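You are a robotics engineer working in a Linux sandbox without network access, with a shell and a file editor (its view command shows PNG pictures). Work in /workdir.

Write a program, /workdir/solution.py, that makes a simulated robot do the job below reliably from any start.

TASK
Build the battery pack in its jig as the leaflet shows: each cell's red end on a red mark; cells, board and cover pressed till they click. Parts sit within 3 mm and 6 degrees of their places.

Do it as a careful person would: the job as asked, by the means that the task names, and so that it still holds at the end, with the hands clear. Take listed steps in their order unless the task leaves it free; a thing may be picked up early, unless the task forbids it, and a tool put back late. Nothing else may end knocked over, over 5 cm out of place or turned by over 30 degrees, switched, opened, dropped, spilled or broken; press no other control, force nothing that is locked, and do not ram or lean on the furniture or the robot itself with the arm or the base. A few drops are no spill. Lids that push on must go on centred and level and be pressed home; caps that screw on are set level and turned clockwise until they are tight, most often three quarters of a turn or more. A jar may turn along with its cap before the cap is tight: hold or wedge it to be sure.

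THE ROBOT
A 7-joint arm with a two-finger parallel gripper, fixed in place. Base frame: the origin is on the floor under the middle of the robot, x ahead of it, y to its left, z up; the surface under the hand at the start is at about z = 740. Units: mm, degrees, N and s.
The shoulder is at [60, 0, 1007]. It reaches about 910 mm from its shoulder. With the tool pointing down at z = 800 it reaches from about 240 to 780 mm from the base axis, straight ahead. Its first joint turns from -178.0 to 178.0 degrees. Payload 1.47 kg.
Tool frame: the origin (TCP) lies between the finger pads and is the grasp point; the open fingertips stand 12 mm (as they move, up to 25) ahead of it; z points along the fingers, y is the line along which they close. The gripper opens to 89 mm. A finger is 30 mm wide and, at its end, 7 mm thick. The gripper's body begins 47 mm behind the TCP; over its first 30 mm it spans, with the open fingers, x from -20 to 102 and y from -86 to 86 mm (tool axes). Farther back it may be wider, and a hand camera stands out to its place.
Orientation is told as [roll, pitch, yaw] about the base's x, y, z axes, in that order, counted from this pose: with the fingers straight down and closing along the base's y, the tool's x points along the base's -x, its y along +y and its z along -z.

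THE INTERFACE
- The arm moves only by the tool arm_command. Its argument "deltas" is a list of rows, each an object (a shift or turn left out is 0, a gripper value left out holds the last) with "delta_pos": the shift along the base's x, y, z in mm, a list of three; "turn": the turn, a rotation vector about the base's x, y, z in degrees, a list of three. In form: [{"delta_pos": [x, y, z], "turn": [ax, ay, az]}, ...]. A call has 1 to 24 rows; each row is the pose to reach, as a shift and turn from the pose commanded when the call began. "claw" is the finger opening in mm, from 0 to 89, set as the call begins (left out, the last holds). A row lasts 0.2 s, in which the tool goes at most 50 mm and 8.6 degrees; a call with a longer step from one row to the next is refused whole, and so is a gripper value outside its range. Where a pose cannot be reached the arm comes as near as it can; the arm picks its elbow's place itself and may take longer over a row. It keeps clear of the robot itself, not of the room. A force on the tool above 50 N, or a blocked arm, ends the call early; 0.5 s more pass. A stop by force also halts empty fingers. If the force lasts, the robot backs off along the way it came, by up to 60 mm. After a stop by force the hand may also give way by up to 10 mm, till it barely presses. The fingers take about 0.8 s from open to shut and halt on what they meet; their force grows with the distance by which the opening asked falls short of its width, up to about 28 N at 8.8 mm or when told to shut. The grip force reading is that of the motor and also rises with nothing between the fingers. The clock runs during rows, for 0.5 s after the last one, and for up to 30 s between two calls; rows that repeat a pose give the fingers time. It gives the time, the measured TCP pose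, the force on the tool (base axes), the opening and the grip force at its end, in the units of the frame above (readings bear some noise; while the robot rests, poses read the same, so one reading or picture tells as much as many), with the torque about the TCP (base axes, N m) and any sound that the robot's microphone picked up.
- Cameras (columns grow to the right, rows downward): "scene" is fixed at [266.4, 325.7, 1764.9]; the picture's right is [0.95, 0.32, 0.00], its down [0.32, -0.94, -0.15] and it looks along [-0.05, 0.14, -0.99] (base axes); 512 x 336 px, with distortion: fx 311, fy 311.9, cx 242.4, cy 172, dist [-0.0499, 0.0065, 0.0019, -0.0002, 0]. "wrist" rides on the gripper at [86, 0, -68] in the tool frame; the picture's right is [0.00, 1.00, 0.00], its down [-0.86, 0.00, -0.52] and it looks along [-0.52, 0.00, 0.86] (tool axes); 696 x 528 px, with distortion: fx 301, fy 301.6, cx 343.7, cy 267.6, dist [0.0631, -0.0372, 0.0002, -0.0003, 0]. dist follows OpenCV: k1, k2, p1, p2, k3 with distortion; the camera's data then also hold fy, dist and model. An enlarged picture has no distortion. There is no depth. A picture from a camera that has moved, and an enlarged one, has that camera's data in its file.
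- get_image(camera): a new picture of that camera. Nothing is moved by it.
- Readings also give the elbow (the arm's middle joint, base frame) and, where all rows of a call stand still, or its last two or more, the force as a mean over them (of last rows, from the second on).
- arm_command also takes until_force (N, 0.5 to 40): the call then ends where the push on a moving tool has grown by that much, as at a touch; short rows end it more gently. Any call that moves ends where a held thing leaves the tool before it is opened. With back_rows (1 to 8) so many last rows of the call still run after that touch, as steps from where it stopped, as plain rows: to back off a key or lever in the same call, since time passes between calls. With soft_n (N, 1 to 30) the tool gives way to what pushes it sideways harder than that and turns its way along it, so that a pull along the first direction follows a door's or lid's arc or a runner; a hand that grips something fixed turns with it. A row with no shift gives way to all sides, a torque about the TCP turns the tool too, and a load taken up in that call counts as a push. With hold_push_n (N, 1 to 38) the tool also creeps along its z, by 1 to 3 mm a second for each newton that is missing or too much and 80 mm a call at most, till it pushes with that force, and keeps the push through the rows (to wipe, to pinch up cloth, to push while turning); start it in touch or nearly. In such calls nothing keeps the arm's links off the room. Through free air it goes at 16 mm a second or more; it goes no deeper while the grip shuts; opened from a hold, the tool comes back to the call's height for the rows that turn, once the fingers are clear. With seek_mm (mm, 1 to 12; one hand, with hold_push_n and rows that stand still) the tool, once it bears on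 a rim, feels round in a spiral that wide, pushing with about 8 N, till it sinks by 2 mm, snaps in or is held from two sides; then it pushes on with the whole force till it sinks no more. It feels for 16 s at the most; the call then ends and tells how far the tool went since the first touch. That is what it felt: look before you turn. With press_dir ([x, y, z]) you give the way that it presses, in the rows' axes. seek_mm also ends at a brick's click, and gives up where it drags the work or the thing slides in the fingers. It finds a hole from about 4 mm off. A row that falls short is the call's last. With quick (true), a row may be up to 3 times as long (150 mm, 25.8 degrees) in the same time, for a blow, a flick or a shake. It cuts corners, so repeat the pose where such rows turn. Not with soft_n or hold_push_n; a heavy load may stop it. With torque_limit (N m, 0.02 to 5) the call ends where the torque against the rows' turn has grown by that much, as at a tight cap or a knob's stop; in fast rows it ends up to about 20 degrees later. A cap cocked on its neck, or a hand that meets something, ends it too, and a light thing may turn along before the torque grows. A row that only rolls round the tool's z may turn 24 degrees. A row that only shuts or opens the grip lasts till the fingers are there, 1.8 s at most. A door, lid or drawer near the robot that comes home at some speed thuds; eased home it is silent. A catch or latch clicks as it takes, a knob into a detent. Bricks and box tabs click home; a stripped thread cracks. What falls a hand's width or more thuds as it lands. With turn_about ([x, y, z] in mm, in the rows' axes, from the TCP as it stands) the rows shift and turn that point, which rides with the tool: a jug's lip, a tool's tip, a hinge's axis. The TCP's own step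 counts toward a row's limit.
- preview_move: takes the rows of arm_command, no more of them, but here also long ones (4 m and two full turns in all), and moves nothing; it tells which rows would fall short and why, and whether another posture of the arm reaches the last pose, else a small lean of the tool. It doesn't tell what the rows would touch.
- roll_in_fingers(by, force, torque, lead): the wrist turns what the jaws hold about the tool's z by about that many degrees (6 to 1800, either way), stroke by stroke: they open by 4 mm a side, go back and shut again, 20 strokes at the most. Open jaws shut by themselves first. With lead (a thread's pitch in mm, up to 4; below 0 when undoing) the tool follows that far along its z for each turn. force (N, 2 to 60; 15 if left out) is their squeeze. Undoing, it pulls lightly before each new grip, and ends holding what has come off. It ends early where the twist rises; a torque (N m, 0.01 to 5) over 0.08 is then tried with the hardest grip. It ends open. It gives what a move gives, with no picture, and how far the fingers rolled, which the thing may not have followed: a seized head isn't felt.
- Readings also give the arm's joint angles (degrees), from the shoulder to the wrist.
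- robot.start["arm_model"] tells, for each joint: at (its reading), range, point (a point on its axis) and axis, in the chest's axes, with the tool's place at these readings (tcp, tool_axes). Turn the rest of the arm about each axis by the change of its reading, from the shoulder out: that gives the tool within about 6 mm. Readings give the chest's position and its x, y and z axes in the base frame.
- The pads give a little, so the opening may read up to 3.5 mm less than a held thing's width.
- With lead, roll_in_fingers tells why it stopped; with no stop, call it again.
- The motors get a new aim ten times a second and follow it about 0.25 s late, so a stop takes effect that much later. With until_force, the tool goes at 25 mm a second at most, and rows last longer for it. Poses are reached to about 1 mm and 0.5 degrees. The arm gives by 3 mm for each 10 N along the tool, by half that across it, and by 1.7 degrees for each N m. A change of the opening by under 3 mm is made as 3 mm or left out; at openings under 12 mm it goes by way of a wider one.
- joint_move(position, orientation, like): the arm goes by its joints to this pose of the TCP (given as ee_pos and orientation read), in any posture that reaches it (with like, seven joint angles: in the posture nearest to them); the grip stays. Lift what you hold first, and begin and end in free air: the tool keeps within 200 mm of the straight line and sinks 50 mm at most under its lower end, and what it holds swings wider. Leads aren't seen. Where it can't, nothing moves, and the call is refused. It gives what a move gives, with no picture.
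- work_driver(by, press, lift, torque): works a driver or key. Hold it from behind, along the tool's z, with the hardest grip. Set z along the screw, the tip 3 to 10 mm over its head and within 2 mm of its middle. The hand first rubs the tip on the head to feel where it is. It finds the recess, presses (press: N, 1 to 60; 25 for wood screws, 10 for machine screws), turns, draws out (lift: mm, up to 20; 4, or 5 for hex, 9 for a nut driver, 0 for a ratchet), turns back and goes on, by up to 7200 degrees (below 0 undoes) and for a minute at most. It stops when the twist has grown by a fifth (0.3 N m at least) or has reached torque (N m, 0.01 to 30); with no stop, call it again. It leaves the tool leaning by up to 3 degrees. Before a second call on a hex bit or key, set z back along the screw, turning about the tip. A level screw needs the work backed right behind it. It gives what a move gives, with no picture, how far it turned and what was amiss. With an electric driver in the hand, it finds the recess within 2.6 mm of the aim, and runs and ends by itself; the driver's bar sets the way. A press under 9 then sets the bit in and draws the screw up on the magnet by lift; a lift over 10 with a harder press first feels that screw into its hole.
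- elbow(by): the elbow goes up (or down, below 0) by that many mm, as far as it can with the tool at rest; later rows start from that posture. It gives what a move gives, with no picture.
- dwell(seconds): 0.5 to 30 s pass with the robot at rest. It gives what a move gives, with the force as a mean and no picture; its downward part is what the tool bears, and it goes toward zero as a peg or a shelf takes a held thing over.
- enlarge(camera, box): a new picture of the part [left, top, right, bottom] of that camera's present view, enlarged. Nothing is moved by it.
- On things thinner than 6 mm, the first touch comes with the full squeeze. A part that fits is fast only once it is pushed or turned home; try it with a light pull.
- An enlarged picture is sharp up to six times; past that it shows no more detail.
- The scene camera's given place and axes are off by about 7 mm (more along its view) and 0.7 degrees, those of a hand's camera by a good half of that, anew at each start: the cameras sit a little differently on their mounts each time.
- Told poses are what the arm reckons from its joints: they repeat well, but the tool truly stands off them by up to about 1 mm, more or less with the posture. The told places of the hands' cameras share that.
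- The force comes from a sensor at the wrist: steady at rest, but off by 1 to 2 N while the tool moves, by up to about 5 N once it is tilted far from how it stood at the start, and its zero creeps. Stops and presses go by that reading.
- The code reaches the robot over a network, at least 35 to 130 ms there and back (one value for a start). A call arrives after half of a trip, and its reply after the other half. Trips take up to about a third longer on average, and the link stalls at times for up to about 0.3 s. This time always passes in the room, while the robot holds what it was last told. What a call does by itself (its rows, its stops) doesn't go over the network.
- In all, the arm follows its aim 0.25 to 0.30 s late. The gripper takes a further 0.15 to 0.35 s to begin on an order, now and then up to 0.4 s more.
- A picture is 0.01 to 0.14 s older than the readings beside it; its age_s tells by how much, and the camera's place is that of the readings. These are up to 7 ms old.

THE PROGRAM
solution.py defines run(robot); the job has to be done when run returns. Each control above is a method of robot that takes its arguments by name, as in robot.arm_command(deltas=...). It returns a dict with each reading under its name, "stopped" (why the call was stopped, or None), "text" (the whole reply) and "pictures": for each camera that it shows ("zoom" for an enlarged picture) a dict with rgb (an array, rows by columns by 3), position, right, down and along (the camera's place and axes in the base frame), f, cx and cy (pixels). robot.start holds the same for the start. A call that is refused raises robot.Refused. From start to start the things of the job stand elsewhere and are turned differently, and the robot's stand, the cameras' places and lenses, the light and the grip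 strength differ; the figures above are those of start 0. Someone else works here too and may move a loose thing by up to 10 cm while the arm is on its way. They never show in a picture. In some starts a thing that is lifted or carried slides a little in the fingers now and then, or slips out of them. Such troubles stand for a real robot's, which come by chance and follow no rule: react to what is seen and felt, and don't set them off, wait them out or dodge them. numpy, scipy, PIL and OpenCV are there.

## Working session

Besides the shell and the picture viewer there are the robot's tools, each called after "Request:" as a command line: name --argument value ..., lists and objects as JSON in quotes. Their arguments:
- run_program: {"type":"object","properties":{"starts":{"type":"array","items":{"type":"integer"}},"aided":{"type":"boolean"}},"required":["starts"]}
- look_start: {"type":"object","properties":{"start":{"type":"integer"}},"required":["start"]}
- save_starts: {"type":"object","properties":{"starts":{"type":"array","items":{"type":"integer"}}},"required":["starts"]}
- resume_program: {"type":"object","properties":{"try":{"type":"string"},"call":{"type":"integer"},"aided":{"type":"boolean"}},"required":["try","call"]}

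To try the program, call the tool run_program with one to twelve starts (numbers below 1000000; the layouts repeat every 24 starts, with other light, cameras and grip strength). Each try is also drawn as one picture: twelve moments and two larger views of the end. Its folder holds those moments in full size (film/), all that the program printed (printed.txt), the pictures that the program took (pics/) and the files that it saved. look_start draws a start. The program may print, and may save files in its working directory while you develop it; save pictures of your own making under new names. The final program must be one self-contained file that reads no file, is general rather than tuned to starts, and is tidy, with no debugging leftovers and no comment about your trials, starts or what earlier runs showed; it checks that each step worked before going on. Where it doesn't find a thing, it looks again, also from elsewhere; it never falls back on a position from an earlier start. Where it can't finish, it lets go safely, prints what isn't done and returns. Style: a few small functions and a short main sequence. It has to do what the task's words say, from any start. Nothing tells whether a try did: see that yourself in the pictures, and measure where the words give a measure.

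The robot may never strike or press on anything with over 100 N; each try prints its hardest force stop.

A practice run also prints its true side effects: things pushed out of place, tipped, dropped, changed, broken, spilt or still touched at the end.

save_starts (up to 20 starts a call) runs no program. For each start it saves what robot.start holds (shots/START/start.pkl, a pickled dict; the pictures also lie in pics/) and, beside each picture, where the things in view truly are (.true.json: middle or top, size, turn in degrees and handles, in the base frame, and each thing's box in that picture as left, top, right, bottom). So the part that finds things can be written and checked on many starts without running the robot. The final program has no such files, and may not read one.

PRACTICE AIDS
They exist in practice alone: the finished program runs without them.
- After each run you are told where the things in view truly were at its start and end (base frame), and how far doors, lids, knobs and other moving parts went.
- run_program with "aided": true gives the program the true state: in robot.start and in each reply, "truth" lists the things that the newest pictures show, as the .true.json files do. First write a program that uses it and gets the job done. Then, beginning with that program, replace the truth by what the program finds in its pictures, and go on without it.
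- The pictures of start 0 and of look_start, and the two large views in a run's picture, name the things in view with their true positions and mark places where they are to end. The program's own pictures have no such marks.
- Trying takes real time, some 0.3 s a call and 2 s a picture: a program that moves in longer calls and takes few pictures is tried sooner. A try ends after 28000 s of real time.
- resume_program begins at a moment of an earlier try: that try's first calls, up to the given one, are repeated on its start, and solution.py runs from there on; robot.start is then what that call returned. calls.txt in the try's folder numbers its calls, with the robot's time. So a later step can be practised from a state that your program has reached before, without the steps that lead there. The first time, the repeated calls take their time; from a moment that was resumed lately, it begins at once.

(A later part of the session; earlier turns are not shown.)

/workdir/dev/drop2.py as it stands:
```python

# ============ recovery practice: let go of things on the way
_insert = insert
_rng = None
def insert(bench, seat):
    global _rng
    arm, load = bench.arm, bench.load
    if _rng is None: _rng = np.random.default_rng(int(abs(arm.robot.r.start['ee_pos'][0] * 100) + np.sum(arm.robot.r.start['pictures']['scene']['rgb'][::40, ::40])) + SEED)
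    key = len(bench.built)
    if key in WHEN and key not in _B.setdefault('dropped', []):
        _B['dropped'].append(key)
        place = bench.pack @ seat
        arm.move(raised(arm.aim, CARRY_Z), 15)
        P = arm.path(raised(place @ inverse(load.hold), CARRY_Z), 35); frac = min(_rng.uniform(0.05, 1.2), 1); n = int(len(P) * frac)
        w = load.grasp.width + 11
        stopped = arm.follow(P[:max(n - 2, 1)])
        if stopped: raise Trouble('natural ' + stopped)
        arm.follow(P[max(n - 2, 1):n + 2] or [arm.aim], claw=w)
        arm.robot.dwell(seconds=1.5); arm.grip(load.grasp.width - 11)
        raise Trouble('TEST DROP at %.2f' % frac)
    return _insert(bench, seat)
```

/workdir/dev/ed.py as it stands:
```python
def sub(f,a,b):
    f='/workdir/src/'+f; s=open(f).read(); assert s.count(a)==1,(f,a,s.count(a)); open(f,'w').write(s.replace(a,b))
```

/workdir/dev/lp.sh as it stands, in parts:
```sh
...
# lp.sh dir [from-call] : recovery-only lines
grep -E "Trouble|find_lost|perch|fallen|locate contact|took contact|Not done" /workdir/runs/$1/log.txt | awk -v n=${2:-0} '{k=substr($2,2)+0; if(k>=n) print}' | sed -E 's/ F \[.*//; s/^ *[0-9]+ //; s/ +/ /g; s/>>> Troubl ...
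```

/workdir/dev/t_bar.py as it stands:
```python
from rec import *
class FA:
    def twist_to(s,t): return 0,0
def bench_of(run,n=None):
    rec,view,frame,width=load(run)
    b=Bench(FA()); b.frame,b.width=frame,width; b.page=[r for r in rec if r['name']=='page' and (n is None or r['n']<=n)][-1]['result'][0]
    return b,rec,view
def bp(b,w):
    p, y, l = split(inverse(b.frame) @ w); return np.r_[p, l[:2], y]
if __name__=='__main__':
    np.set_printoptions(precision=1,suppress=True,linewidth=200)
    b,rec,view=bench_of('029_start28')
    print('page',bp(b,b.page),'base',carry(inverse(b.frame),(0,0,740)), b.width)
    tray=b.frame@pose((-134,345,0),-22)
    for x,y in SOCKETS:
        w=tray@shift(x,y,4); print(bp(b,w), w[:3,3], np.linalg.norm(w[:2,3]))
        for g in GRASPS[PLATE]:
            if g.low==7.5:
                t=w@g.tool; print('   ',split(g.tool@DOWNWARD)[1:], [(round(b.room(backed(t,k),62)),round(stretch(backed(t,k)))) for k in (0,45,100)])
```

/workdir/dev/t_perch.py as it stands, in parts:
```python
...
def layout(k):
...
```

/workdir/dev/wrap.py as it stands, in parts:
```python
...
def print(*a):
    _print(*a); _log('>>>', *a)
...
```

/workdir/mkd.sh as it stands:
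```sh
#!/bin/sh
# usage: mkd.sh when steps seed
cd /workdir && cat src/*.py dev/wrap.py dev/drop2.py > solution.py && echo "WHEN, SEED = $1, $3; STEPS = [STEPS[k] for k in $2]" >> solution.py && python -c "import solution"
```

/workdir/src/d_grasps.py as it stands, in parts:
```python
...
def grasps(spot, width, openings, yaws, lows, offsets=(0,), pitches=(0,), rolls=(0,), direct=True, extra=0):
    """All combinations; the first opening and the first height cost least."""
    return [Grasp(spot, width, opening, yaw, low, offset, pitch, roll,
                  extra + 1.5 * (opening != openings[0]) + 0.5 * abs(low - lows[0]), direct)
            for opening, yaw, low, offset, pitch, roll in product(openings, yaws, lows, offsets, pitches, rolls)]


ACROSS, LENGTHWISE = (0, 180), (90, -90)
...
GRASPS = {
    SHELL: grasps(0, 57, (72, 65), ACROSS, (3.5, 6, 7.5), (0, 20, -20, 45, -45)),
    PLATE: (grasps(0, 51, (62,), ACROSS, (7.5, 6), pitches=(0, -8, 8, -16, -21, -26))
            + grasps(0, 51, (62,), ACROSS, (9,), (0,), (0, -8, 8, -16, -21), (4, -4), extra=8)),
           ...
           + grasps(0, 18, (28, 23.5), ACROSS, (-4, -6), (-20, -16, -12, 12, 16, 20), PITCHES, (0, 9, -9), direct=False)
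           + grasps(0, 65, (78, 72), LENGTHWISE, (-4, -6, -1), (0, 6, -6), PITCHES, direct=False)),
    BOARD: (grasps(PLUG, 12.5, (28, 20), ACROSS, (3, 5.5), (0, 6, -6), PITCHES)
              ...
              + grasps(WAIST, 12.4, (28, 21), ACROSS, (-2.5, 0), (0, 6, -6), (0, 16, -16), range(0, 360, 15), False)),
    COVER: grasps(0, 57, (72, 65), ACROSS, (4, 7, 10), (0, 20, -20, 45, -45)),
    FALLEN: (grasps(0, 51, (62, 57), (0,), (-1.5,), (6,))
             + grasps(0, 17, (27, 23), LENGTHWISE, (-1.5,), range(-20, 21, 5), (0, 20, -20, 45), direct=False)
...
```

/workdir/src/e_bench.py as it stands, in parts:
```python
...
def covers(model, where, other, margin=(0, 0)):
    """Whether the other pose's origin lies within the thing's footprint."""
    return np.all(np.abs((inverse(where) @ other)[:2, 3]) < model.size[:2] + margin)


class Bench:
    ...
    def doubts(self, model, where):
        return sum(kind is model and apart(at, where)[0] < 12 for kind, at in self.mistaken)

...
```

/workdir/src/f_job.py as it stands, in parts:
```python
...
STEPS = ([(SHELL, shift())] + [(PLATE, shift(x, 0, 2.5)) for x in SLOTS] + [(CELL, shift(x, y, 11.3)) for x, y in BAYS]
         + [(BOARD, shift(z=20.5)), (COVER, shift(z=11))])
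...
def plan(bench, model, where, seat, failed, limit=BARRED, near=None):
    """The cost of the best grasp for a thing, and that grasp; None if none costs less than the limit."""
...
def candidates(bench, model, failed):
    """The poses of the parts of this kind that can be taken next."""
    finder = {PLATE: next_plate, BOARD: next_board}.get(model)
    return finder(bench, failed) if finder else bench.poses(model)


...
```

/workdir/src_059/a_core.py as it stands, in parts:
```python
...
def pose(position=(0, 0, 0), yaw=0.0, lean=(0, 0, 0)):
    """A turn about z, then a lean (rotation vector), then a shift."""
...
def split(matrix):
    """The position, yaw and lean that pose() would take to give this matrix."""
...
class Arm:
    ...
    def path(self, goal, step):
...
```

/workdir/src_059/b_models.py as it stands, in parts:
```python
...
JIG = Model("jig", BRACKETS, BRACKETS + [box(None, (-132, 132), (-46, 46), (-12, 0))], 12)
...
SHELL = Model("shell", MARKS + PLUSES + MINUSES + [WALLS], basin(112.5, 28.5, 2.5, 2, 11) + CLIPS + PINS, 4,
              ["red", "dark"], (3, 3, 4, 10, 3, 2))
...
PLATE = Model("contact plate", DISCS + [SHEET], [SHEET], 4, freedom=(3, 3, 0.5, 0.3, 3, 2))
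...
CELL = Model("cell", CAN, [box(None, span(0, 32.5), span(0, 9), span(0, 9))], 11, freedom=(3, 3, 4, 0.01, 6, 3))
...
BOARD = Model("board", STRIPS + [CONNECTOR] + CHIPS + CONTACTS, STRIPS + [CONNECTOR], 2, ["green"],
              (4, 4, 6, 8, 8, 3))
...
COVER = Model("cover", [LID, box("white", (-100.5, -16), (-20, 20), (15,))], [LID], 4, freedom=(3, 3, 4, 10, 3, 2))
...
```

Request:
run_program --starts '[0,2,5,8,9,11,12,14]'

```text
start 0: the program ran to its end; ended at 698 s after 618 calls; force stops 0; side effects: none; picture: runs/060_start0/film.png
truly, at the start (base frame, mm): battery jig middle [110.0, 595.0, 749.0], turned 0.0 degrees; battery shell middle [30.0, 459.0, 756.0], turned 1.0 degrees; contact plate middle [293.0, 648.0, 753.0], turned 2.0 degrees; protection board middle [468.0, 459.0, 746.0], turned -136.0 degrees; battery cover middle [32.0, 371.0, 751.0], turned 1.0 degrees; lithium cell middle [206.0, 539.0, 749.0], turned 1.0 degrees; lithium cell middle [355.0, 378.0, 753.0], turned 180.0 degrees; lithium cell middle [208.0, 322.0, 749.0], turned 20.0 degrees; lithium cell middle [368.0, 502.0, 753.0], turned 14.0 degrees; lithium cell middle [247.0, 439.0, 753.0], turned 117.0 degrees; lithium cell middle [474.0, 676.0, 749.0], turned -91.0 degrees; shell tray middle [31.0, 415.0, 743.0], turned 1.0 degrees; cell tray middle [305.0, 430.0, 747.0], turned 0.0 degrees
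truly, at the end (base frame, mm): battery jig middle [110.0, 595.0, 749.0], turned 0.0 degrees; battery shell middle [110.0, 595.0, 764.0], turned 0.0 degrees; contact plate middle [7.0, 596.0, 763.0], turned -1.0 degrees; contact plate middle [76.0, 595.0, 763.0], turned -1.0 degrees; contact plate middle [145.0, 595.0, 763.0], turned 0.0 degrees; contact plate middle [214.0, 595.0, 763.0], turned -2.0 degrees; protection board middle [468.0, 459.0, 746.0], turned -136.0 degrees; battery cover middle [32.0, 370.0, 751.0], turned 1.0 degrees; lithium cell middle [41.0, 579.0, 764.0], turned 0.0 degrees; lithium cell middle [41.0, 612.0, 764.0], turned -1.0 degrees; lithium cell middle [110.0, 612.0, 764.0], turned -1.0 degrees; lithium cell middle [110.0, 579.0, 764.0], turned 0.0 degrees; lithium cell middle [179.0, 611.0, 764.0], turned 0.0 degrees; lithium cell middle [486.0, 763.0, 749.0], turned -91.0 degrees; shell tray middle [31.0, 413.0, 743.0], turned 1.0 degrees; battery leaflet middle [157.0, 839.0, 873.0], turned -6.0 degrees
truly, parts that move: print key slides from 0 (shut) to 2 (open) mm: -0 at the start, -0 to -0 on the way, -0 at the end
Trouble: TEST DROP at 0.62
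Trouble: the fingers did not shut on the cell
Trouble: TEST DROP at 0.31
Trouble: no cell is in sight and in reach
Trouble: no cell is in sight and in reach
Trouble: no cell is in sight and in reach
Trouble: no cell is in sight and in reach
Trouble: no cell is in sight and in reach
Trouble: no cell is in sight and in reach
Trouble: no cell is in sight and in reach
Trouble: no cell is in sight and in reach
Trouble: no cell is in sight and in reach
Trouble: no cell is in sight and in reach
Trouble: no cell is in sight and in reach
Trouble: no cell is in sight and in reach
Not done: cell, board, cover

start 2: the program ran to its end; ended at 1386 s after 1142 calls; force stops 0; side effects: none; picture: runs/060_start2/film.png
truly, at the start (base frame, mm): battery jig middle [160.0, 545.0, 749.0], turned 0.0 degrees; battery shell middle [82.0, 424.0, 756.0], turned -7.0 degrees; contact plate middle [352.0, 609.0, 753.0], turned 2.0 degrees; contact plate middle [394.0, 611.0, 753.0], turned 2.0 degrees; contact plate middle [436.0, 612.0, 753.0], turned 2.0 degrees; contact plate middle [478.0, 614.0, 753.0], turned 2.0 degrees; protection board middle [519.0, 445.0, 746.0], turned -148.0 degrees; battery cover middle [72.0, 337.0, 751.0], turned -7.0 degrees; lithium cell middle [521.0, 350.0, 749.0], turned -163.0 degrees; lithium cell middle [401.0, 341.0, 753.0], turned -180.0 degrees; lithium cell middle [300.0, 392.0, 753.0], turned -180.0 degrees; lithium cell middle [386.0, 419.0, 753.0], turned -160.0 degrees; lithium cell middle [270.0, 628.0, 749.0], turned -3.0 degrees; lithium cell middle [421.0, 265.0, 749.0], turned -179.0 degrees; print key middle [-110.0, 667.0, 831.0], slid to -0.0 (shut 0.0, open 2.0); shell tray middle [77.0, 380.0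, 743.0], turned -7.0 degrees
truly, at the end (base frame, mm): battery jig middle [160.0, 545.0, 749.0], turned 0.0 degrees; battery shell middle [160.0, 545.0, 764.0], turned 0.0 degrees; contact plate middle [57.0, 545.0, 763.0], turned 0.0 degrees; contact plate middle [126.0, 544.0, 763.0], turned 0.0 degrees; contact plate middle [195.0, 544.0, 763.0], turned 1.0 degrees; contact plate middle [264.0, 545.0, 763.0], turned 0.0 degrees; protection board middle [519.0, 445.0, 746.0], turned -148.0 degrees; battery cover middle [71.0, 334.0, 751.0], turned -7.0 degrees; lithium cell middle [80.0, 424.0, 753.0], turned -7.0 degrees; lithium cell middle [223.0, 421.0, 749.0], turned 75.0 degrees; lithium cell middle [246.0, 524.0, 771.0], turned -40.0 degrees; lithium cell middle [386.0, 419.0, 753.0], turned -160.0 degrees; lithium cell middle [91.0, 561.0, 764.0], turned 0.0 degrees; lithium cell middle [160.0, 561.0, 764.0], turned 0.0 degrees; shell tray middle [77.0, 380.0, 743.0], turned -7.0 degrees; cell tray middle [350.0, 392.0, 747.0], turned 0.0 degrees
truly, parts that move: print key slides from 0 (shut) to 2 (open) mm: -0 at the start, -0 to -0 on the way, -0 at the end
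Trouble: TEST DROP at 0.45
Trouble: TEST DROP at 0.80
Trouble: the cell does not go into its seat
Trouble: a move was stopped: stopped in row 4: the held thing left the tool; the commanded pose is now the measured one
Trouble: a move was stopped: stopped in row 4: the held thing left the tool; the commanded pose is now the measured one
Trouble: the cell does not go into its seat
Trouble: the cell does not go into its seat
Trouble: the cell does not go into its seat
Trouble: a move was stopped: stopped in row 10: the held thing left the tool; the commanded pose is now the measured one
Trouble: the cell does not go into its seat
Trouble: the cell does not go into its seat
Trouble: the cell does not go into its seat
Trouble: the cell does not go into its seat
Not done: cell, cell, cell, cell, board, cover

start 5: the program ran to its end; ended at 916 s after 758 calls; force stops 0; side effects: none; picture: runs/060_start5/film.png
truly, at the start (base frame, mm): battery jig middle [10.0, 595.0, 749.0], turned 0.0 degrees; battery shell middle [-71.0, 483.0, 756.0], turned 1.0 degrees; contact plate middle [219.0, 669.0, 753.0], turned 1.0 degrees; contact plate middle [261.0, 669.0, 753.0], turned 1.0 degrees; contact plate middle [303.0, 670.0, 753.0], turned 1.0 degrees; contact plate middle [345.0, 670.0, 753.0], turned 1.0 degrees; protection board middle [337.0, 568.0, 753.0], turned -162.0 degrees; battery cover middle [-69.0, 395.0, 751.0], turned 1.0 degrees; lithium cell middle [374.0, 471.0, 749.0], turned 88.0 degrees; lithium cell middle [255.0, 378.0, 753.0], turned 180.0 degrees; lithium cell middle [84.0, 692.0, 749.0], turned 162.0 degrees; lithium cell middle [255.0, 430.0, 753.0], turned 0.0 degrees; lithium cell middle [155.0, 391.0, 753.0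], turned -64.0 degrees; lithium cell middle [107.0, 324.0, 749.0], turned 4.0 degrees; shell tray middle [-70.0, 439.0, 743.0], turned 1.0 degrees; cell tray middle [205.0, 430.0, 747.0], turned 0.0 degrees
truly, at the end (base frame, mm): battery jig middle [10.0, 595.0, 749.0], turned 0.0 degrees; battery shell middle [10.0, 595.0, 764.0], turned 0.0 degrees; protection board middle [10.0, 595.0, 779.0], turned 0.0 degrees; battery cover middle [10.0, 595.0, 771.0], turned 0.0 degrees; lithium cell middle [10.0, 612.0, 764.0], turned 0.0 degrees; lithium cell middle [10.0, 579.0, 764.0], turned 0.0 degrees; shell tray middle [-70.0, 439.0, 743.0], turned 1.0 degrees; battery leaflet middle [68.0, 861.0, 873.0], turned -10.0 degrees; cell tray middle [205.0, 430.0, 747.0], turned 0.0 degrees; plate tray middle [282.0, 637.0, 746.0], turned 1.0 degrees; label printer middle [-288.0, 755.0, 802.0], turned 0.0 degrees
truly, parts that move: print key slides from 0 (shut) to 2 (open) mm: -0 at the start, -0 to -0 on the way, -0 at the end
Trouble: TEST DROP at 0.28
Trouble: a move was stopped: stopped in row 5: the held thing left the tool; the commanded pose is now the measured one
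Trouble: TEST DROP at 1.00
Trouble: TEST DROP at 0.76
Trouble: a move was stopped: stopped in row 5: the held thing left the tool; the commanded pose is now the measured one
Trouble: a move was stopped: stopped in row 1: the held thing left the tool; the commanded pose is now the measured one
Trouble: TEST DROP at 0.75
Trouble: TEST DROP at 1.00
The battery pack is built.

start 8: the program ran to its end; ended at 562 s after 476 calls; force stops 0; side effects: none; picture: runs/060_start8/film.png
truly, at the start (base frame, mm): battery jig middle [110.0, 545.0, 749.0], turned 0.0 degrees; battery shell middle [43.0, 408.0, 756.0], turned 2.0 degrees; contact plate middle [292.0, 604.0, 753.0], turned 0.0 degrees; contact plate middle [334.0, 604.0, 753.0], turned 0.0 degrees; contact plate middle [376.0, 604.0, 753.0], turned 0.0 degrees; contact plate middle [418.0, 604.0, 753.0], turned 0.0 degrees; protection board middle [454.0, 704.0, 746.0], turned 20.0 degrees; battery cover middle [45.0, 321.0, 751.0], turned 2.0 degrees; lithium cell middle [166.0, 644.0, 749.0], turned -106.0 degrees; lithium cell middle [355.0, 328.0, 753.0], turned 180.0 degrees; lithium cell middle [442.0, 311.0, 749.0], turned -132.0 degrees; lithium cell middle [491.0, 469.0, 749.0], turned -62.0 degrees; lithium cell middle [365.0, 425.0, 753.0], turned 83.0 degrees; lithium cell middle [495.0, 566.0, 749.0], turned 127.0 degrees; print key middle [-160.0, 667.0, 831.0], slid to -0.0 (shut 0.0, open 2.0); label printer middle [-188.0, 705.0, 802.0], turned 0.0 degrees
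truly, at the end (base frame, mm): battery jig middle [110.0, 545.0, 749.0], turned 0.0 degrees; battery shell middle [69.0, 468.0, 757.0], turned 0.0 degrees; contact plate middle [334.0, 604.0, 753.0], turned 0.0 degrees; contact plate middle [376.0, 604.0, 753.0], turned 0.0 degrees; protection board middle [454.0, 704.0, 746.0], turned 20.0 degrees; battery cover middle [45.0, 321.0, 751.0], turned 2.0 degrees; lithium cell middle [166.0, 644.0, 749.0], turned -106.0 degrees; lithium cell middle [355.0, 328.0, 753.0], turned 180.0 degrees; lithium cell middle [442.0, 311.0, 749.0], turned -132.0 degrees; lithium cell middle [491.0, 469.0, 749.0], turned -62.0 degrees; lithium cell middle [365.0, 425.0, 753.0], turned 83.0 degrees; lithium cell middle [495.0, 566.0, 749.0], turned 127.0 degrees; shell tray middle [44.0, 364.0, 743.0], turned 2.0 degrees; cell tray middle [305.0, 380.0, 747.0], turned 0.0 degrees; plate tray middle [355.0, 572.0, 746.0], turned 0.0 degrees; battery leaflet middle [119.0, 806.0, 873.0], turned 1.0 degrees
truly, parts that move: print key slides from 0 (shut) to 2 (open) mm: -0 at the start, -0 to -0 on the way, -0 at the end
Trouble: TEST DROP at 0.67
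Trouble: the fingers did not shut on the shell
Trouble: the fingers did not shut on the shell
Trouble: the fingers did not shut on the shell
Trouble: the fingers did not shut on the shell
Trouble: the fingers did not shut on the shell
Trouble: the fingers did not shut on the shell
Trouble: the fingers did not shut on the shell
Trouble: the fingers did not shut on the shell
Trouble: the fingers did not shut on the shell
Trouble: the fingers did not shut on the shell
Trouble: the fingers did not shut on the shell
Not done: shell, contact plate, contact plate, contact plate, contact plate, cell, cell, cell, cell, cell, cell, board, cover

start 9: the program ran to its end; ended at 982 s after 869 calls; force stops 0; side effects: none; picture: runs/060_start9/film.png
truly, at the start (base frame, mm): battery jig middle [10.0, 595.0, 749.0], turned 0.0 degrees; battery shell middle [-81.0, 473.0, 756.0], turned -1.0 degrees; contact plate middle [199.0, 644.0, 753.0], turned 5.0 degrees; contact plate middle [241.0, 648.0, 753.0], turned 5.0 degrees; contact plate middle [283.0, 651.0, 753.0], turned 5.0 degrees; contact plate middle [324.0, 655.0, 753.0], turned 5.0 degrees; protection board middle [390.0, 583.0, 746.0], turned 83.0 degrees; battery cover middle [-82.0, 385.0, 751.0], turned -1.0 degrees; lithium cell middle [80.0, 383.0, 749.0], turned -84.0 degrees; lithium cell middle [255.0, 378.0, 753.0], turned -180.0 degrees; lithium cell middle [155.0, 430.0, 753.0], turned -180.0 degrees; lithium cell middle [372.0, 393.0, 749.0], turned 84.0 degrees; lithium cell middle [249.0, 450.0, 753.0], turned -115.0 degrees; lithium cell middle [71.0, 492.0, 749.0], turned -87.0 degrees; shell tray middle [-81.0, 429.0, 743.0], turned -1.0 degrees; cell tray middle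 [205.0, 430.0, 747.0], turned 0.0 degrees
truly, at the end (base frame, mm): battery jig middle [10.0, 595.0, 749.0], turned 0.0 degrees; battery shell middle [10.0, 595.0, 764.0], turned 0.0 degrees; contact plate middle [-93.0, 595.0, 763.0], turned 0.0 degrees; contact plate middle [-24.0, 596.0, 763.0], turned 0.0 degrees; contact plate middle [44.0, 595.0, 763.0], turned 1.0 degrees; contact plate middle [114.0, 595.0, 763.0], turned 1.0 degrees; protection board middle [10.0, 595.0, 779.0], turned 0.0 degrees; battery cover middle [-1.0, 518.0, 754.0], turned 0.0 degrees; lithium cell middle [10.0, 579.0, 764.0], turned 0.0 degrees; lithium cell middle [-59.0, 612.0, 764.0], turned 0.0 degrees; lithium cell middle [10.0, 612.0, 764.0], turned 0.0 degrees; lithium cell middle [79.0, 612.0, 764.0], turned 0.0 degrees; lithium cell middle [79.0, 579.0, 764.0], turned 0.0 degrees; lithium cell middle [-59.0, 579.0, 764.0], turned 0.0 degrees; shell tray middle [-81.0, 429.0, 743.0], turned -1.0 degrees; battery leaflet middle [50.0, 832.0, 873.0], turned -4.0 degrees
Trouble: TEST DROP at 0.12
Trouble: TEST DROP at 0.37
Trouble: TEST DROP at 0.14
Trouble: TEST DROP at 0.84
Trouble: the fingers did not shut on the cover
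Trouble: TEST DROP at 1.00
Trouble: the cover is not where it was seen
Trouble: no cover is in sight and in reach
Trouble: no cover is in sight and in reach
Trouble: no cover is in sight and in reach
Trouble: no cover is in sight and in reach
Trouble: no cover is in sight and in reach
Trouble: no cover is in sight and in reach
Trouble: no cover is in sight and in reach
Trouble: no cover is in sight and in reach
Trouble: no cover is in sight and in reach
Not done: cover

start 11: the program ran to its end; ended at 1057 s after 933 calls; force stops 0; side effects: none; picture: runs/060_start11/film.png
truly, at the start (base frame, mm): battery jig middle [495.0, -60.0, 749.0], turned -90.0 degrees; battery shell middle [372.0, 29.0, 756.0], turned -92.0 degrees; contact plate middle [546.0, -255.0, 753.0], turned -83.0 degrees; contact plate middle [552.0, -297.0, 753.0], turned -83.0 degrees; contact plate middle [557.0, -339.0, 753.0], turned -83.0 degrees; contact plate middle [562.0, -380.0, 753.0], turned -83.0 degrees; protection board middle [472.0, -361.0, 757.0], turned 77.0 degrees; battery cover middle [284.0, 32.0, 751.0], turned -92.0 degrees; lithium cell middle [602.0, -144.0, 749.0], turned -36.0 degrees; lithium cell middle [233.0, -417.0, 749.0], turned 126.0 degrees; lithium cell middle [332.0, -130.0, 749.0], turned 13.0 degrees; lithium cell middle [330.0, -305.0, 753.0], turned -90.0 degrees; lithium cell middle [382.0, -205.0, 753.0], turned -90.0 degrees; lithium cell middle [335.0, -429.0, 749.0], turned -123.0 degrees; print key middle [617.0, 210.0, 831.0], slid to -0.0 (shut 0.0, open 2.0); shell tray middle [328.0, 30.0, 743.0], turned -92.0 degrees
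truly, at the end (base frame, mm): battery jig middle [495.0, -60.0, 749.0], turned -90.0 degrees; battery shell middle [495.0, -61.0, 764.0], turned -90.0 degrees; protection board middle [495.0, -61.0, 779.0], turned -90.0 degrees; battery cover middle [495.0, -61.0, 771.0], turned -90.0 degrees; lithium cell middle [479.0, -61.0, 764.0], turned -90.0 degrees; lithium cell middle [512.0, -61.0, 764.0], turned -90.0 degrees; shell tray middle [328.0, 30.0, 743.0], turned -92.0 degrees; cell tray middle [330.0, -255.0, 747.0], turned -90.0 degrees; battery leaflet middle [767.0, -148.0, 873.0], turned -89.0 degrees; plate tray middle [522.0, -322.0, 746.0], turned -83.0 degrees; label printer middle [655.0, 238.0, 802.0], turned -90.0 degrees
truly, parts that move: print key slides from 0 (shut) to 2 (open) mm: -0 at the start, -0 to -0 on the way, -0 at the end
Trouble: TEST DROP at 0.55
Trouble: TEST DROP at 0.73
Trouble: the fingers met something at the cell
Trouble: the fingers met something at the cell
Trouble: TEST DROP at 1.00
Trouble: the fingers met something at the cell
Trouble: the fingers met something at the cell
Trouble: TEST DROP at 0.95
Trouble: TEST DROP at 1.00
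Trouble: a move was stopped: stopped in row 2: the arm was blocked (arm near the robot's body); the commanded pose is now the measured one
Trouble: a move was stopped: stopped in row 2: the arm was blocked (arm near the robot's body); the commanded pose is now the measured one
Trouble: the fingers did not shut on the cover
Trouble: the fingers did not shut on the cover
Trouble: the fingers met something at the cover
The battery pack is built.

start 12: the program ran to its end; ended at 828 s after 703 calls; force stops 0; side effects: none; picture: runs/060_start12/film.png
truly, at the start (base frame, mm): battery jig middle [60.0, 595.0, 749.0], turned 0.0 degrees; battery shell middle [-27.0, 473.0, 756.0], turned 4.0 degrees; contact plate middle [243.0, 653.0, 753.0], turned 5.0 degrees; contact plate middle [285.0, 657.0, 753.0], turned 5.0 degrees; contact plate middle [326.0, 660.0, 753.0], turned 5.0 degrees; contact plate middle [368.0, 663.0, 753.0], turned 5.0 degrees; protection board middle [403.0, 522.0, 746.0], turned 63.0 degrees; battery cover middle [-21.0, 385.0, 751.0], turned 4.0 degrees; lithium cell middle [424.0, 389.0, 749.0], turned 111.0 degrees; lithium cell middle [136.0, 399.0, 749.0], turned 90.0 degrees; lithium cell middle [205.0, 430.0, 753.0], turned 180.0 degrees; lithium cell middle [305.0, 430.0, 753.0], turned 0.0 degrees; lithium cell middle [454.0, 699.0, 749.0], turned 12.0 degrees; lithium cell middle [305.0, 482.0, 753.0], turned 180.0 degrees; shell tray middle [-24.0, 429.0, 743.0], turned 4.0 degrees; cell tray middle [255.0, 430.0, 747.0], turned 0.0 degrees
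truly, at the end (base frame, mm): battery jig middle [60.0, 595.0, 749.0], turned 0.0 degrees; battery shell middle [60.0, 595.0, 764.0], turned 0.0 degrees; protection board middle [60.0, 595.0, 779.0], turned 0.0 degrees; battery cover middle [60.0, 595.0, 771.0], turned 0.0 degrees; lithium cell middle [60.0, 612.0, 764.0], turned 0.0 degrees; shell tray middle [-24.0, 429.0, 743.0], turned 4.0 degrees; battery leaflet middle [167.0, 821.0, 873.0], turned -1.0 degrees; plate tray middle [308.0, 626.0, 746.0], turned 5.0 degrees; cell tray middle [255.0, 429.0, 747.0], turned 0.0 degrees; print key middle [-210.0, 717.0, 831.0], slid to -0.0 (shut 0.0, open 2.0); label printer middle [-238.0, 755.0, 802.0], turned 0.0 degrees
truly, parts that move: print key slides from 0 (shut) to 2 (open) mm: -0 at the start, -0 to -0 on the way, -0 at the end
Trouble: TEST DROP at 1.00
Trouble: TEST DROP at 1.00
Trouble: a pose is out of reach
Trouble: TEST DROP at 0.82
Trouble: TEST DROP at 0.90
Trouble: TEST DROP at 0.86
The battery pack is built.

start 14: the program ran to its end; ended at 1524 s after 1351 calls; force stops 0; side effects: none; picture: runs/060_start14/film.png
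truly, at the start (base frame, mm): battery jig middle [545.0, 40.0, 749.0], turned -90.0 degrees; battery shell middle [424.0, 115.0, 756.0], turned -90.0 degrees; contact plate middle [599.0, -167.0, 753.0], turned -91.0 degrees; contact plate middle [598.0, -209.0, 753.0], turned -91.0 degrees; contact plate middle [598.0, -251.0, 753.0], turned -91.0 degrees; contact plate middle [597.0, -293.0, 753.0], turned -91.0 degrees; protection board middle [530.0, -306.0, 754.0], turned 99.0 degrees; battery cover middle [336.0, 115.0, 751.0], turned -90.0 degrees; lithium cell middle [328.0, -105.0, 753.0], turned -90.0 degrees; lithium cell middle [328.0, -205.0, 753.0], turned 90.0 degrees; lithium cell middle [401.0, -30.0, 749.0], turned 15.0 degrees; lithium cell middle [342.0, -315.0, 749.0], turned -118.0 degrees; lithium cell middle [429.0, -300.0, 749.0], turned 19.0 degrees; lithium cell middle [432.0, -205.0, 753.0], turned 90.0 degrees; cell tray middle [380.0, -155.0, 747.0], turned -90.0 degrees; plate tray middle [566.0, -230.0, 746.0], turned -91.0 degrees
truly, at the end (base frame, mm): battery jig middle [545.0, 40.0, 749.0], turned -90.0 degrees; battery shell middle [545.0, 40.0, 764.0], turned -90.0 degrees; contact plate middle [545.0, 143.0, 763.0], turned -90.0 degrees; contact plate middle [546.0, 74.0, 763.0], turned -90.0 degrees; contact plate middle [545.0, 5.0, 763.0], turned -90.0 degrees; contact plate middle [546.0, -64.0, 763.0], turned -90.0 degrees; protection board middle [530.0, -306.0, 754.0], turned 99.0 degrees; battery cover middle [336.0, 115.0, 751.0], turned -90.0 degrees; lithium cell middle [562.0, 40.0, 764.0], turned -90.0 degrees; lithium cell middle [562.0, 109.0, 764.0], turned -90.0 degrees; lithium cell middle [401.0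, -30.0, 749.0], turned 15.0 degrees; lithium cell middle [424.0, 69.0, 753.0], turned -90.0 degrees; lithium cell middle [424.0, 160.0, 753.0], turned -90.0 degrees; lithium cell middle [526.0, -44.0, 770.0], turned -132.0 degrees; shell tray middle [380.0, 115.0, 743.0], turned -90.0 degrees; cell tray middle [380.0, -155.0, 747.0], turned -90.0 degrees
truly, parts that move: print key slides from 0 (shut) to 2 (open) mm: -0 at the start, -0 to -0 on the way, -0 at the end
Trouble: TEST DROP at 0.57
Trouble: TEST DROP at 0.88
Trouble: the cell does not go into its seat
Trouble: the cell does not go into its seat
Trouble: the cell does not go into its seat
Trouble: the cell does not go into its seat
Trouble: the cell does not go into its seat
Trouble: the cell does not go into its seat
Trouble: the fingers met something at the cell
Trouble: the cell does not go into its seat
Trouble: the cell does not go into its seat
Trouble: the cell does not go into its seat
Trouble: the cell does not go into its seat
Not done: cell, cell, cell, cell, board, cover
```

```bash
cd /workdir && f() { grep -E "$2" runs/060_start$1/log.txt | sed -E 's/ F \[.*//; s/^ *[0-9]+ //; s/ +/ /g; s/>>> Trouble:/!!/; s/ dev \[[^]]*\]//; s/jig \[[^]]*\] \| shell tray \[[^]]*\] \| cell tray \[[^]]*\] \| plate tray \[[^]]*\] \|//' | cut -c1-${5:-170} | tail -n +$3 | head -$4; }
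echo == 0; grep -B7 -A1 "did not shut" runs/060_start0/log.txt | grep -E "locate|Trouble|touch" | cut -c1-150; f 0 "survey" 2 1 230;  f 0 "survey" 4 3
echo == 2; f 2 "survey|locate cell|Trouble" 12 8 230
echo == 8; f 8 "survey|locate shell|touch|Trouble" 2 12 110
echo == 9; f 9 "survey|locate cover|Trouble" 12 12
```

```text
== 0
  294 #261   touch False tool-goal [-0.2 -0.1  0.1] z 790.3 F [0.2 0.4 0. ]
  301 #265   touch True tool-goal [0.1 0.8 5.8] z 796.9 F [0.7 0.1 0.9]
  316 #282   locate cell share 0.87 [-61.  373.7   9.    0.   -0.  -91.4] moved [-0.9 -0.   0.2 -0.  -1.8 -0.7]
  322 #286 >>> Trouble: the fingers did not shut on the cell
#37 survey  shell [-509 160 3 0] | cell [-332 239 10 0] | cell [-292 137 12 116] | cell [-332 22 13 22] | cell [-169 197 10 12] | cell [-184 74 11 178] | cell [-63 372 9 -90] | board [ -70 153 -2 -137] | cover [-508 72 3 0]
#297 survey  cell [-332 240 12 -2] | cell [-292 138 13 116] | cell [-48 459 9 -90] | cell [-170 198 11 12] | board [ -70 154 -2 -138] | cover [-509 72 3 0]
#334 survey  cell [-331 199 15 -165] | cell [-332 240 11 -1] | cell [-169 197 11 12] | cell [-50 458 11 -89] | board [ -71 154 -1 -137] | cover [-508 72 4 0]
#474 survey  cell [-48 460 8 -90] | board [ -71 155 -1 -138] | cover [-508 73 4 0]
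== 2
#389 !! a move was stopped: stopped in row 4: the held thing left the tool; the commanded pose is now the measured one
#399 survey  cell [-363 176 9 72] | cell [-199 174 11 -160] | cell [-340 282 23 -49] | cell [ -68 106 11 -161] | board [ -69 201 2 -149] | cover [-515 91 3 -7]
#418 locate cell share 0.97 [ -63.8 103.9 9.1 -0. 0. -162.7] moved [-3.1 3.4 -2.1 -0. 0.7 -1.2]
#424 !! a move was stopped: stopped in row 4: the held thing left the tool; the commanded pose is now the measured one
#434 survey  cell [-363 176 10 72] | cell [-199 174 12 -160] | cell [-113 121 13 -158] | cell [-342 281 21 -50] | board [ -67 201 0 -148] | cover [-515 92 3 -7]
#454 locate cell share 0.83 [-113.6 120.6 13.9 -2.8 8.5 -162.4] moved [ 0.8 0.5 1.3 -0.7 -6.1 -4.8]
#520 !! the cell does not go into its seat
#540 survey  cell [-363 175 9 73] | cell [-199 173 11 -159] | cell [-340 280 23 -47] | cell [-506 177 12 -6] | board [ -68 200 0 -148] | cover [-514 91 4 -7]
== 8
#37 survey  shell [-499 161 4 2] | cell [-374 396 8 -106] | cell [-176 174 12 82] | cell [-104 64 12 -131] | c
#47 locate shell share 0.86 [-496.5 159.3 4. -0. 0. 1.1] moved [ 2.3 -1.4 0. 0.4 1.1 -0.4]
#55 !! TEST DROP at 0.67
#65 survey  shell [-470 220 7 0] | cell [-175 175 11 82] | cell [-49 217 10 -58] | cell [-44 315 8 126] | cell
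#84 locate shell share 0.92 [-469.8 217.7 4.9 -9.1 -0.2 -0.4] moved [ 0.1 -1.9 -2.9 0.9 1.4 -0.3]
#92 !! the fingers did not shut on the shell
#103 survey  shell [-471 219 7 0] | cell [-373 397 9 -107] | cell [-52 220 11 -62] | cell [-176 174 12 82] | c
#123 locate shell share 0.82 [-470.5 217.4 5. -9.2 -0.1 -0.3] moved [ 0. -1.3 -2.5 0.9 1.7 -0.1]
#131 !! the fingers did not shut on the shell
#142 survey  shell [-471 219 7 0] | cell [-373 396 8 -106] | cell [-103 64 11 -131] | cell [-176 174 12 82] | 
#162 locate shell share 0.92 [-470. 217.7 4.8 -9. -0.1 -0.3] moved [ 1.1 -0.8 -2. 1.1 2.2 -0.2]
#170 !! the fingers did not shut on the shell
== 9
#591 !! the fingers did not shut on the cover
#602 survey  cover [-511 134 5 -5]
#621 locate cover share 0.91 [-512.6 134.2 4. -0. -0. -4.7] moved [-1.1 -0.3 -1.4 0.2 -0.3 0.1]
#629 !! TEST DROP at 1.00
#639 survey  cover [-537 217 4 6]
#659 locate cover share 0.23 [-537.2 216.7 3.1 -12.5 -3. 6.9] moved [-0.5 -0.3 -1.4 -1.6 -3.3 0.2]
#659 !! the cover is not where it was seen
#670 survey  cover [-250 443 -2 -7]
#683 !! no cover is in sight and in reach
#693 survey  cover [-318 450 -3 176]
#706 !! no cover is in sight and in reach
#716 survey  cover [-313 450 -2 175]
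```

```bash
cd /workdir && python - <<'E'
import cv2,glob,os,numpy as np
ims=[]
for s,k in ((0,-1),(2,-9),(8,-1),(9,-2)):
    zs=sorted(glob.glob('runs/060_start%d/pics/*_zoom.png'%s),key=lambda f:int(os.path.basename(f).split('_')[0]))
    if s==0: k=-3
    if s==9: k=-2
    ims.append(cv2.resize(cv2.imread(zs[k]),(640,486)))
cv2.imwrite('pics/a.png',np.vstack([np.hstack(ims[:2]),np.hstack(ims[2:])]))
E
```

```text
(no output)
```

View /workdir/pics/a.png

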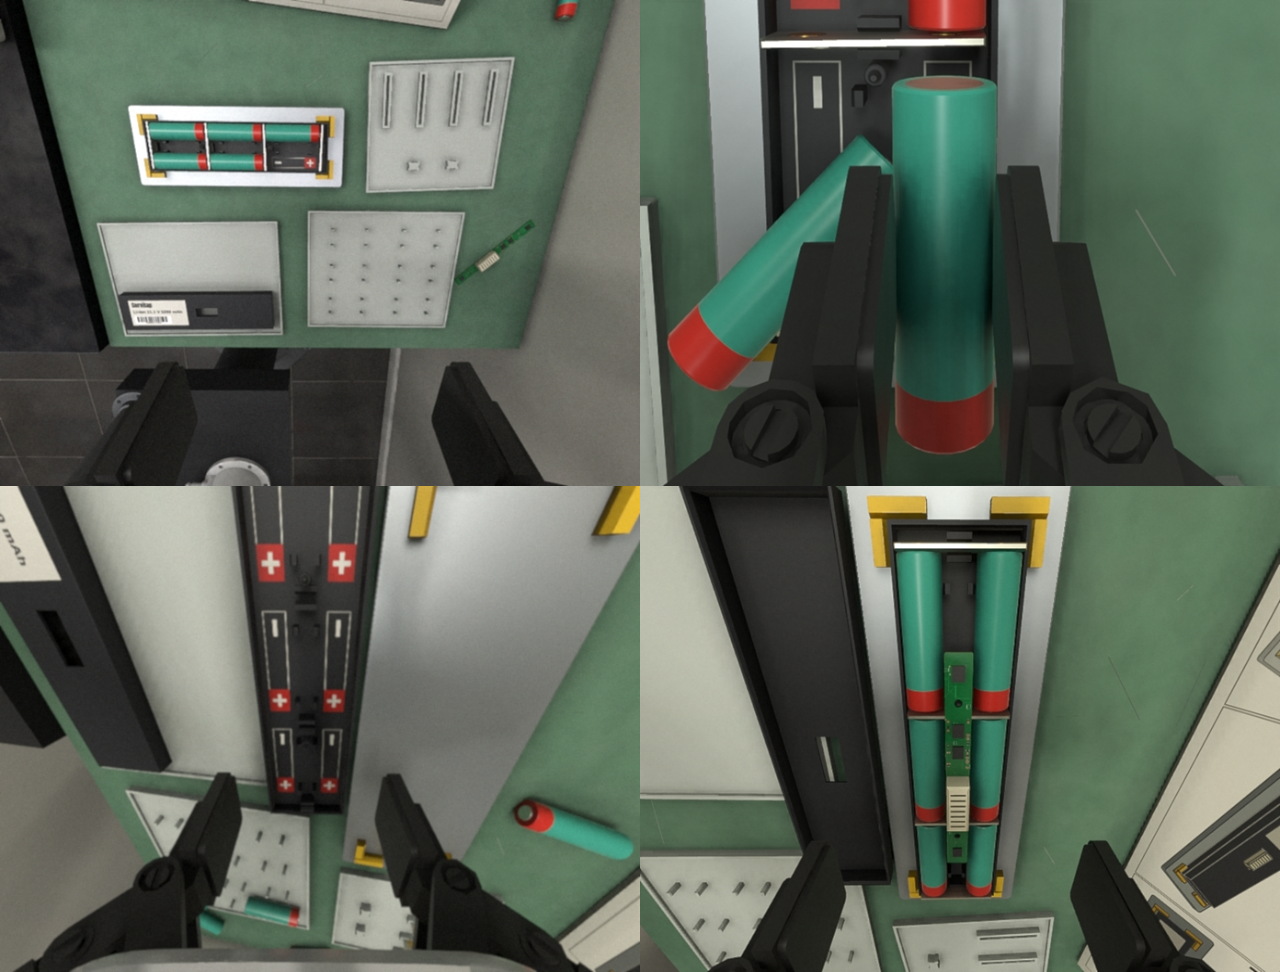

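```bash
cd /workdir && grep -E "survey|locate cover|took cover|Trouble|HEARD/STOP None" runs/060_start11/log.txt | tail -22 | sed -E 's/^ *[0-9]+ //; s/ +/ /g; s/>>> Trouble:/!!/; s/ dev \[[^]]*\]//; s/jig \[[^]]*\] \| shell tray \[[^]]*\] \| cell tray \[[^]]*\] \| plate tray \[[^]]*\] \|//; s/; the commanded pose is now the measured one//' | cut -c1-170; grep -B6 "out of reach" runs/060_start12/log.txt | cut -c1-170 | tail -5; cat dev/t_perch.py | head -30
```

```text
#695 !! TEST DROP at 1.00
#705 survey  cover [-453 253 16 -1]
#725 locate cover share 0.95 [-452.5 253.9 17.3 35.1 -1. -1.7] moved [ 0.6 1.4 1.1 5.2 0.3 -0.3]
#729 HEARD/STOP None stopped in row 2: the arm was blocked (arm near the robot's body) [0.2 0.1 0.5] [5.5, -27.6, -11.4, 179.1, 27.2, -5.8, 57.0]
#729 !! a move was stopped: stopped in row 2: the arm was blocked (arm near the robot's body)
#739 survey  cover [-452 253 16 -1]
#758 locate cover share 0.96 [-452.7 254. 16.7 34.9 -0.7 -1.6] moved [-0.2 0.8 -0.1 6.1 0.9 -0.4]
#762 HEARD/STOP None stopped in row 2: the arm was blocked (arm near the robot's body) [0.2 0.3 0.2] [10.4, -16.3, -12.8, 172.7, 22.8, -7.0, -115.6]
#762 !! a move was stopped: stopped in row 2: the arm was blocked (arm near the robot's body)
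#772 survey  cover [-453 253 15 -2]
#791 locate cover share 0.96 [-452.6 254. 16.6 34.7 -0.7 -1.6] moved [ 0.7 1.3 0.7 5.3 0.7 -0.3]
#798 HEARD/STOP None stopped in row 1: the held thing left the tool [-1.8 0.2 2.2] [67.4, -40.7, -100.4, 156.4, -131.2, 21.0, -5.7]
#799 !! the fingers did not shut on the cover
#811 survey  cover [-453 253 16 -1]
#832 locate cover share 0.97 [-452.7 255.9 16.9 35.6 -0.5 -1.4] moved [ 0.5 3.2 0.1 12.3 0.9 -0.7]
#840 !! the fingers did not shut on the cover
#851 survey  cover [-454 251 12 -2]
#871 locate cover share 0.96 [-453.5 255.8 16.8 35.7 -0.5 -1.5] moved [ 0.8 6.1 2.8 14. 0.6 0.7]
#873 !! the fingers met something at the cover
#884 survey  cover [-454 253 15 -1]
#905 locate cover share 0.99 [-453.7 255.8 17.1 35.7 -0.9 -1.5] moved [ 0. 3.7 0.6 12.4 0.6 -0.5]
#912 took cover w 57.5 cost 11.2 direct [ 45. -0. 32. 0. 0. 180.] room 23 stretch 193 F [0. 0.3 1.1] J[-47, 5, 35, 149, 151, 9, -72] el -3
  377 #329   touch True tool-goal [-0.3  0.5  2.2] z 771.8 F [ 0.   0.6 -0.2]
  385 #338   locate cell share 0.71 [-509.7  168.6   13.1   -0.     0.     4.1] moved [-0.4  0.7 -0.   0.   0.  -0.1]
  391 #341   took cell w 17.9 cost 0.0 direct [ 0.   0.  21.5  0.   0.   0. ] dev [ 0.4  0.  -0.3] room 64 stretch 406 F [ 0.3 -0.1  0. ] J[80, 22, 20, 126, -13, 35, -74]
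  395 #345   hold cell share 0.61 [-0.  -0.   0.3 -0.   0.7 -0.1] w 17.9 
  397 #348 >>> Trouble: a pose is out of reach
from t_bar import *
from multiprocessing import Pool
np.set_printoptions(precision=0,suppress=True,linewidth=200)
def layout(k):
    ds=[d for d in sorted(glob.glob('/workdir/runs/0[23][0-9]_start*')) if int(d.split('start')[1])%24==k and os.path.exists(d+'/rec.pkl') and int(d.split('/')[-1][:3])>=22]
    rec,frame,width=pickle.load(open(ds[-1]+'/rec.pkl','rb'))
    b=Bench(FA()); b.frame,b.width=frame,width
    b.page=[r for r in rec if r['name']=='page'][1]['result'][0]
    n=[r['n'] for r in rec if r['name']=='page'][1]
    for m,c in COUNTS.items():
        ch=[]
        for r in sorted([r for r in rec if r['n']==n and r['name']==m.name],key=lambda r:-r['result'][1]):
            if all(apart(r['result'][0],o)[0]>14 for o in ch): ch.append(r['result'][0])
        if m is not SHELL: b.things+=[(m,w) for w in ch[:c]]
    b.built=[STEPS[0]]; b.expect_plates()
    return b
def job(k):
    bench=layout(k); cover=bench.poses(COVER)[0]; cover2=level(cover,744); bench.update(COVER,cover,cover2); cover=cover2
    points, options = bench.obstacles(cover, 400), []
    for end, (along, across, yaw, inward) in product(ACROSS, PERCHES):
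        where = cover @ pose(yaw=end) @ pose(COVER.size * (along, across, 1), yaw) @ shift(-inward)
        tool = where @ LAID_LOW.tool
        x, y, z = carry(inverse(tool), points).T
        hit=np.any((z < 28) & (x > z / 5 - 22) & (np.abs(y) < 55 - z / 2))
        options.append((round(bench.strain(tool,62)),bp(bench,where)[[0,1,5]],bool(hit),round(stretch(tool)),round(bench.room(tool,62))))
    return k,carry(inverse(bench.frame),(0,0,740))[:2],bp(bench,cover)[[0,1,5]],options
if __name__=='__main__':
  with Pool(8) as p:
    for k,base,cov,o in p.map(job,range(24)):
        ok=[x for x in o if not x[2] and x[3]>270 and x[0]<500]
```

```bash
cd /workdir/dev && cat > t_far.py <<'E'
from t_perch import *
def job2(k):
    b=layout(k); b.things=[(m,w) for m,w in b.things if m is not CELL]; b.built=STEPS[:5]; out=[]
    for x,y in ((-48,460),(-30,420),(-60,440),(-100,450),(-30,380)):
        row=[]
        for yaw in (0,45,90,135):
            w=b.frame@pose((x,y,9),yaw); c,g=plan(b,CELL,w,STEPS[5][1],[]); row.append('%4d'%c)
        out.append('%d:'%np.hypot(w[0,3]-60,w[1,3])+''.join(row))
    return '%2d '%k+' | '.join(out)
if __name__=='__main__':
    with Pool(8) as p: print('\n'.join(p.map(job2,(0,2,4,7,10,14,21,23))))
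E
time python t_far.py
python - <<'E'
from ed import sub
sub('d_grasps.py', '''    SHELL: grasps(0, 57, (72, 65), ACROSS, (3.5, 6, 7.5), (0, 20, -20, 45, -45)),
''', '''    SHELL: (grasps(0, 57, (72, 65), ACROSS, (3.5, 6, 7.5), (0, 20, -20, 45, -45))
            + grasps((0, 27.5, 0), 2.6, (13,), ACROSS, (4.5,), direct=False)
            + grasps((0, -27.5, 0), 2.6, (13,), ACROSS, (4.5,), direct=False)),
''')
sub('d_grasps.py', '''    COVER: grasps(0, 57, (72, 65), ACROSS, (4, 7, 10), (0, 20, -20, 45, -45)),
''', '''    COVER: (grasps(0, 57, (72, 65), ACROSS, (4, 7, 10), (0, 20, -20, 45, -45))
            + grasps(0, 57, (72, 65), ACROSS, (12.6,), (0, 20, -20, 45, -45), direct=False)),
''')
sub('d_grasps.py', '''           + grasps(0, 65, (78, 72), LENGTHWISE''', '''           + grasps(0, 18, (28,), ACROSS, (-2,), (0, 20, -20), (0, 20, 35, 50), (0, 22, -22, 33, -33), False, 4)
           + grasps(0, 65, (78, 72), LENGTHWISE''')
sub('f_job.py', '''    """The poses of the parts of this kind that can be taken next."""
    finder = {PLATE: next_plate, BOARD: next_board}.get(model)
    return finder(bench, failed) if finder else bench.poses(model)
''', '''    """The poses of the parts of this kind that can be taken next; one that has fallen on the jig goes first."""
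    finder = {PLATE: next_plate, BOARD: next_board}.get(model)
    poses = finder(bench, failed) if finder else bench.poses(model)
    return [where for where in poses if covers(JIG, bench.jig, where) and not bench.doubts(model, where)] or poses
''')
E
time python t_far.py
```

```text
 0 871:1000100010001000 | 845:1000  3210001000 | 847:1000  37  311000 | 837:1000  20  371000 | 812:1000  1710001000
 2 854:1000100010001000 | 832:1000  2110001000 | 831:1000  20  20  34 | 818:  28   6   8  14 | 800:  17  1610001000
 4 835:1000  24  34  48 | 812:  37  1910001000 | 812:  32  15   9  21 | 801:  12   4   5  11 | 779:  20  30  361000
 7 848:10001000  411000 | 820:1000  1910001000 | 825:1000  21  12  34 | 819:  22   9   7  21 | 784:  19  1610001000
10 810:  24  13  22  26 | 793:  15  16  311000 | 787:  15   9   8  17 | 768:  13   5   7  23 | 765:   8  16  111000
14 740:   5   5  15  26 | 714:   2  13   81000 | 717:   3   3   4  17 | 708:   1   1   1   5 | 679:   2  13   8  13
21 850:10001000  441000 | 823:1000  2010001000 | 826:1000  21  13  33 | 818:  21   9   7  18 | 788:  17  1610001000
23 781:  28  11  18  26 | 751:  10  16  311000 | 757:  10   9   9  17 | 752:   8   4   5  20 | 716:   7  16   8  27
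 0 871:  78  26  401000 | 845:  47  32  63 116 | 847:  52  21  31  66 | 837:  58  20  18  65 | 812:  40  17  57  90
 2 854:  46  24  35  91 | 832:  40  21  59  96 | 831:  33  20  20  34 | 818:  28   6   8  14 | 800:  17  16  57  49
 4 835:  35  24  33  48 | 812:  37  19  57  90 | 812:  32  15   9  21 | 801:  12   4   5  11 | 779:  20  30  36 193
 7 848:  67  24  34  71 | 820:  41  19  59  93 | 825:  36  20  12  34 | 819:  22   9   7  21 | 784:  19  16  57  44
10 810:  24  13  22  26 | 793:  15  16  31  43 | 787:  15   9   8  17 | 768:  13   5   7  23 | 765:   8  16  11  40
14 740:   5   5  15  26 | 714:   2  13   8  41 | 717:   3   3   4  17 | 708:   1   1   1   5 | 679:   2  13   8  13
21 850:  54  24  34  72 | 823:  40  20  58  94 | 826:  34  20  13  33 | 818:  21   9   7  18 | 788:  17  16  57  45
23 781:  28  11  18  26 | 751:  10  16  31  41 | 757:  10   9   9  17 | 752:   8   4   5  20 | 716:   7  16   8  27
real	1m33.997s
user	3m1.707s
sys	0m0.348s

real	1m30.320s
user	2m55.389s
sys	0m0.244s
```

```bash
cd /workdir && ./mkd.sh "(0,7,10,11,12)" "range(13)" 5 && tail -1 solution.py
```

```text
WHEN, SEED = (0,7,10,11,12), 5; STEPS = [STEPS[k] for k in range(13)]
```

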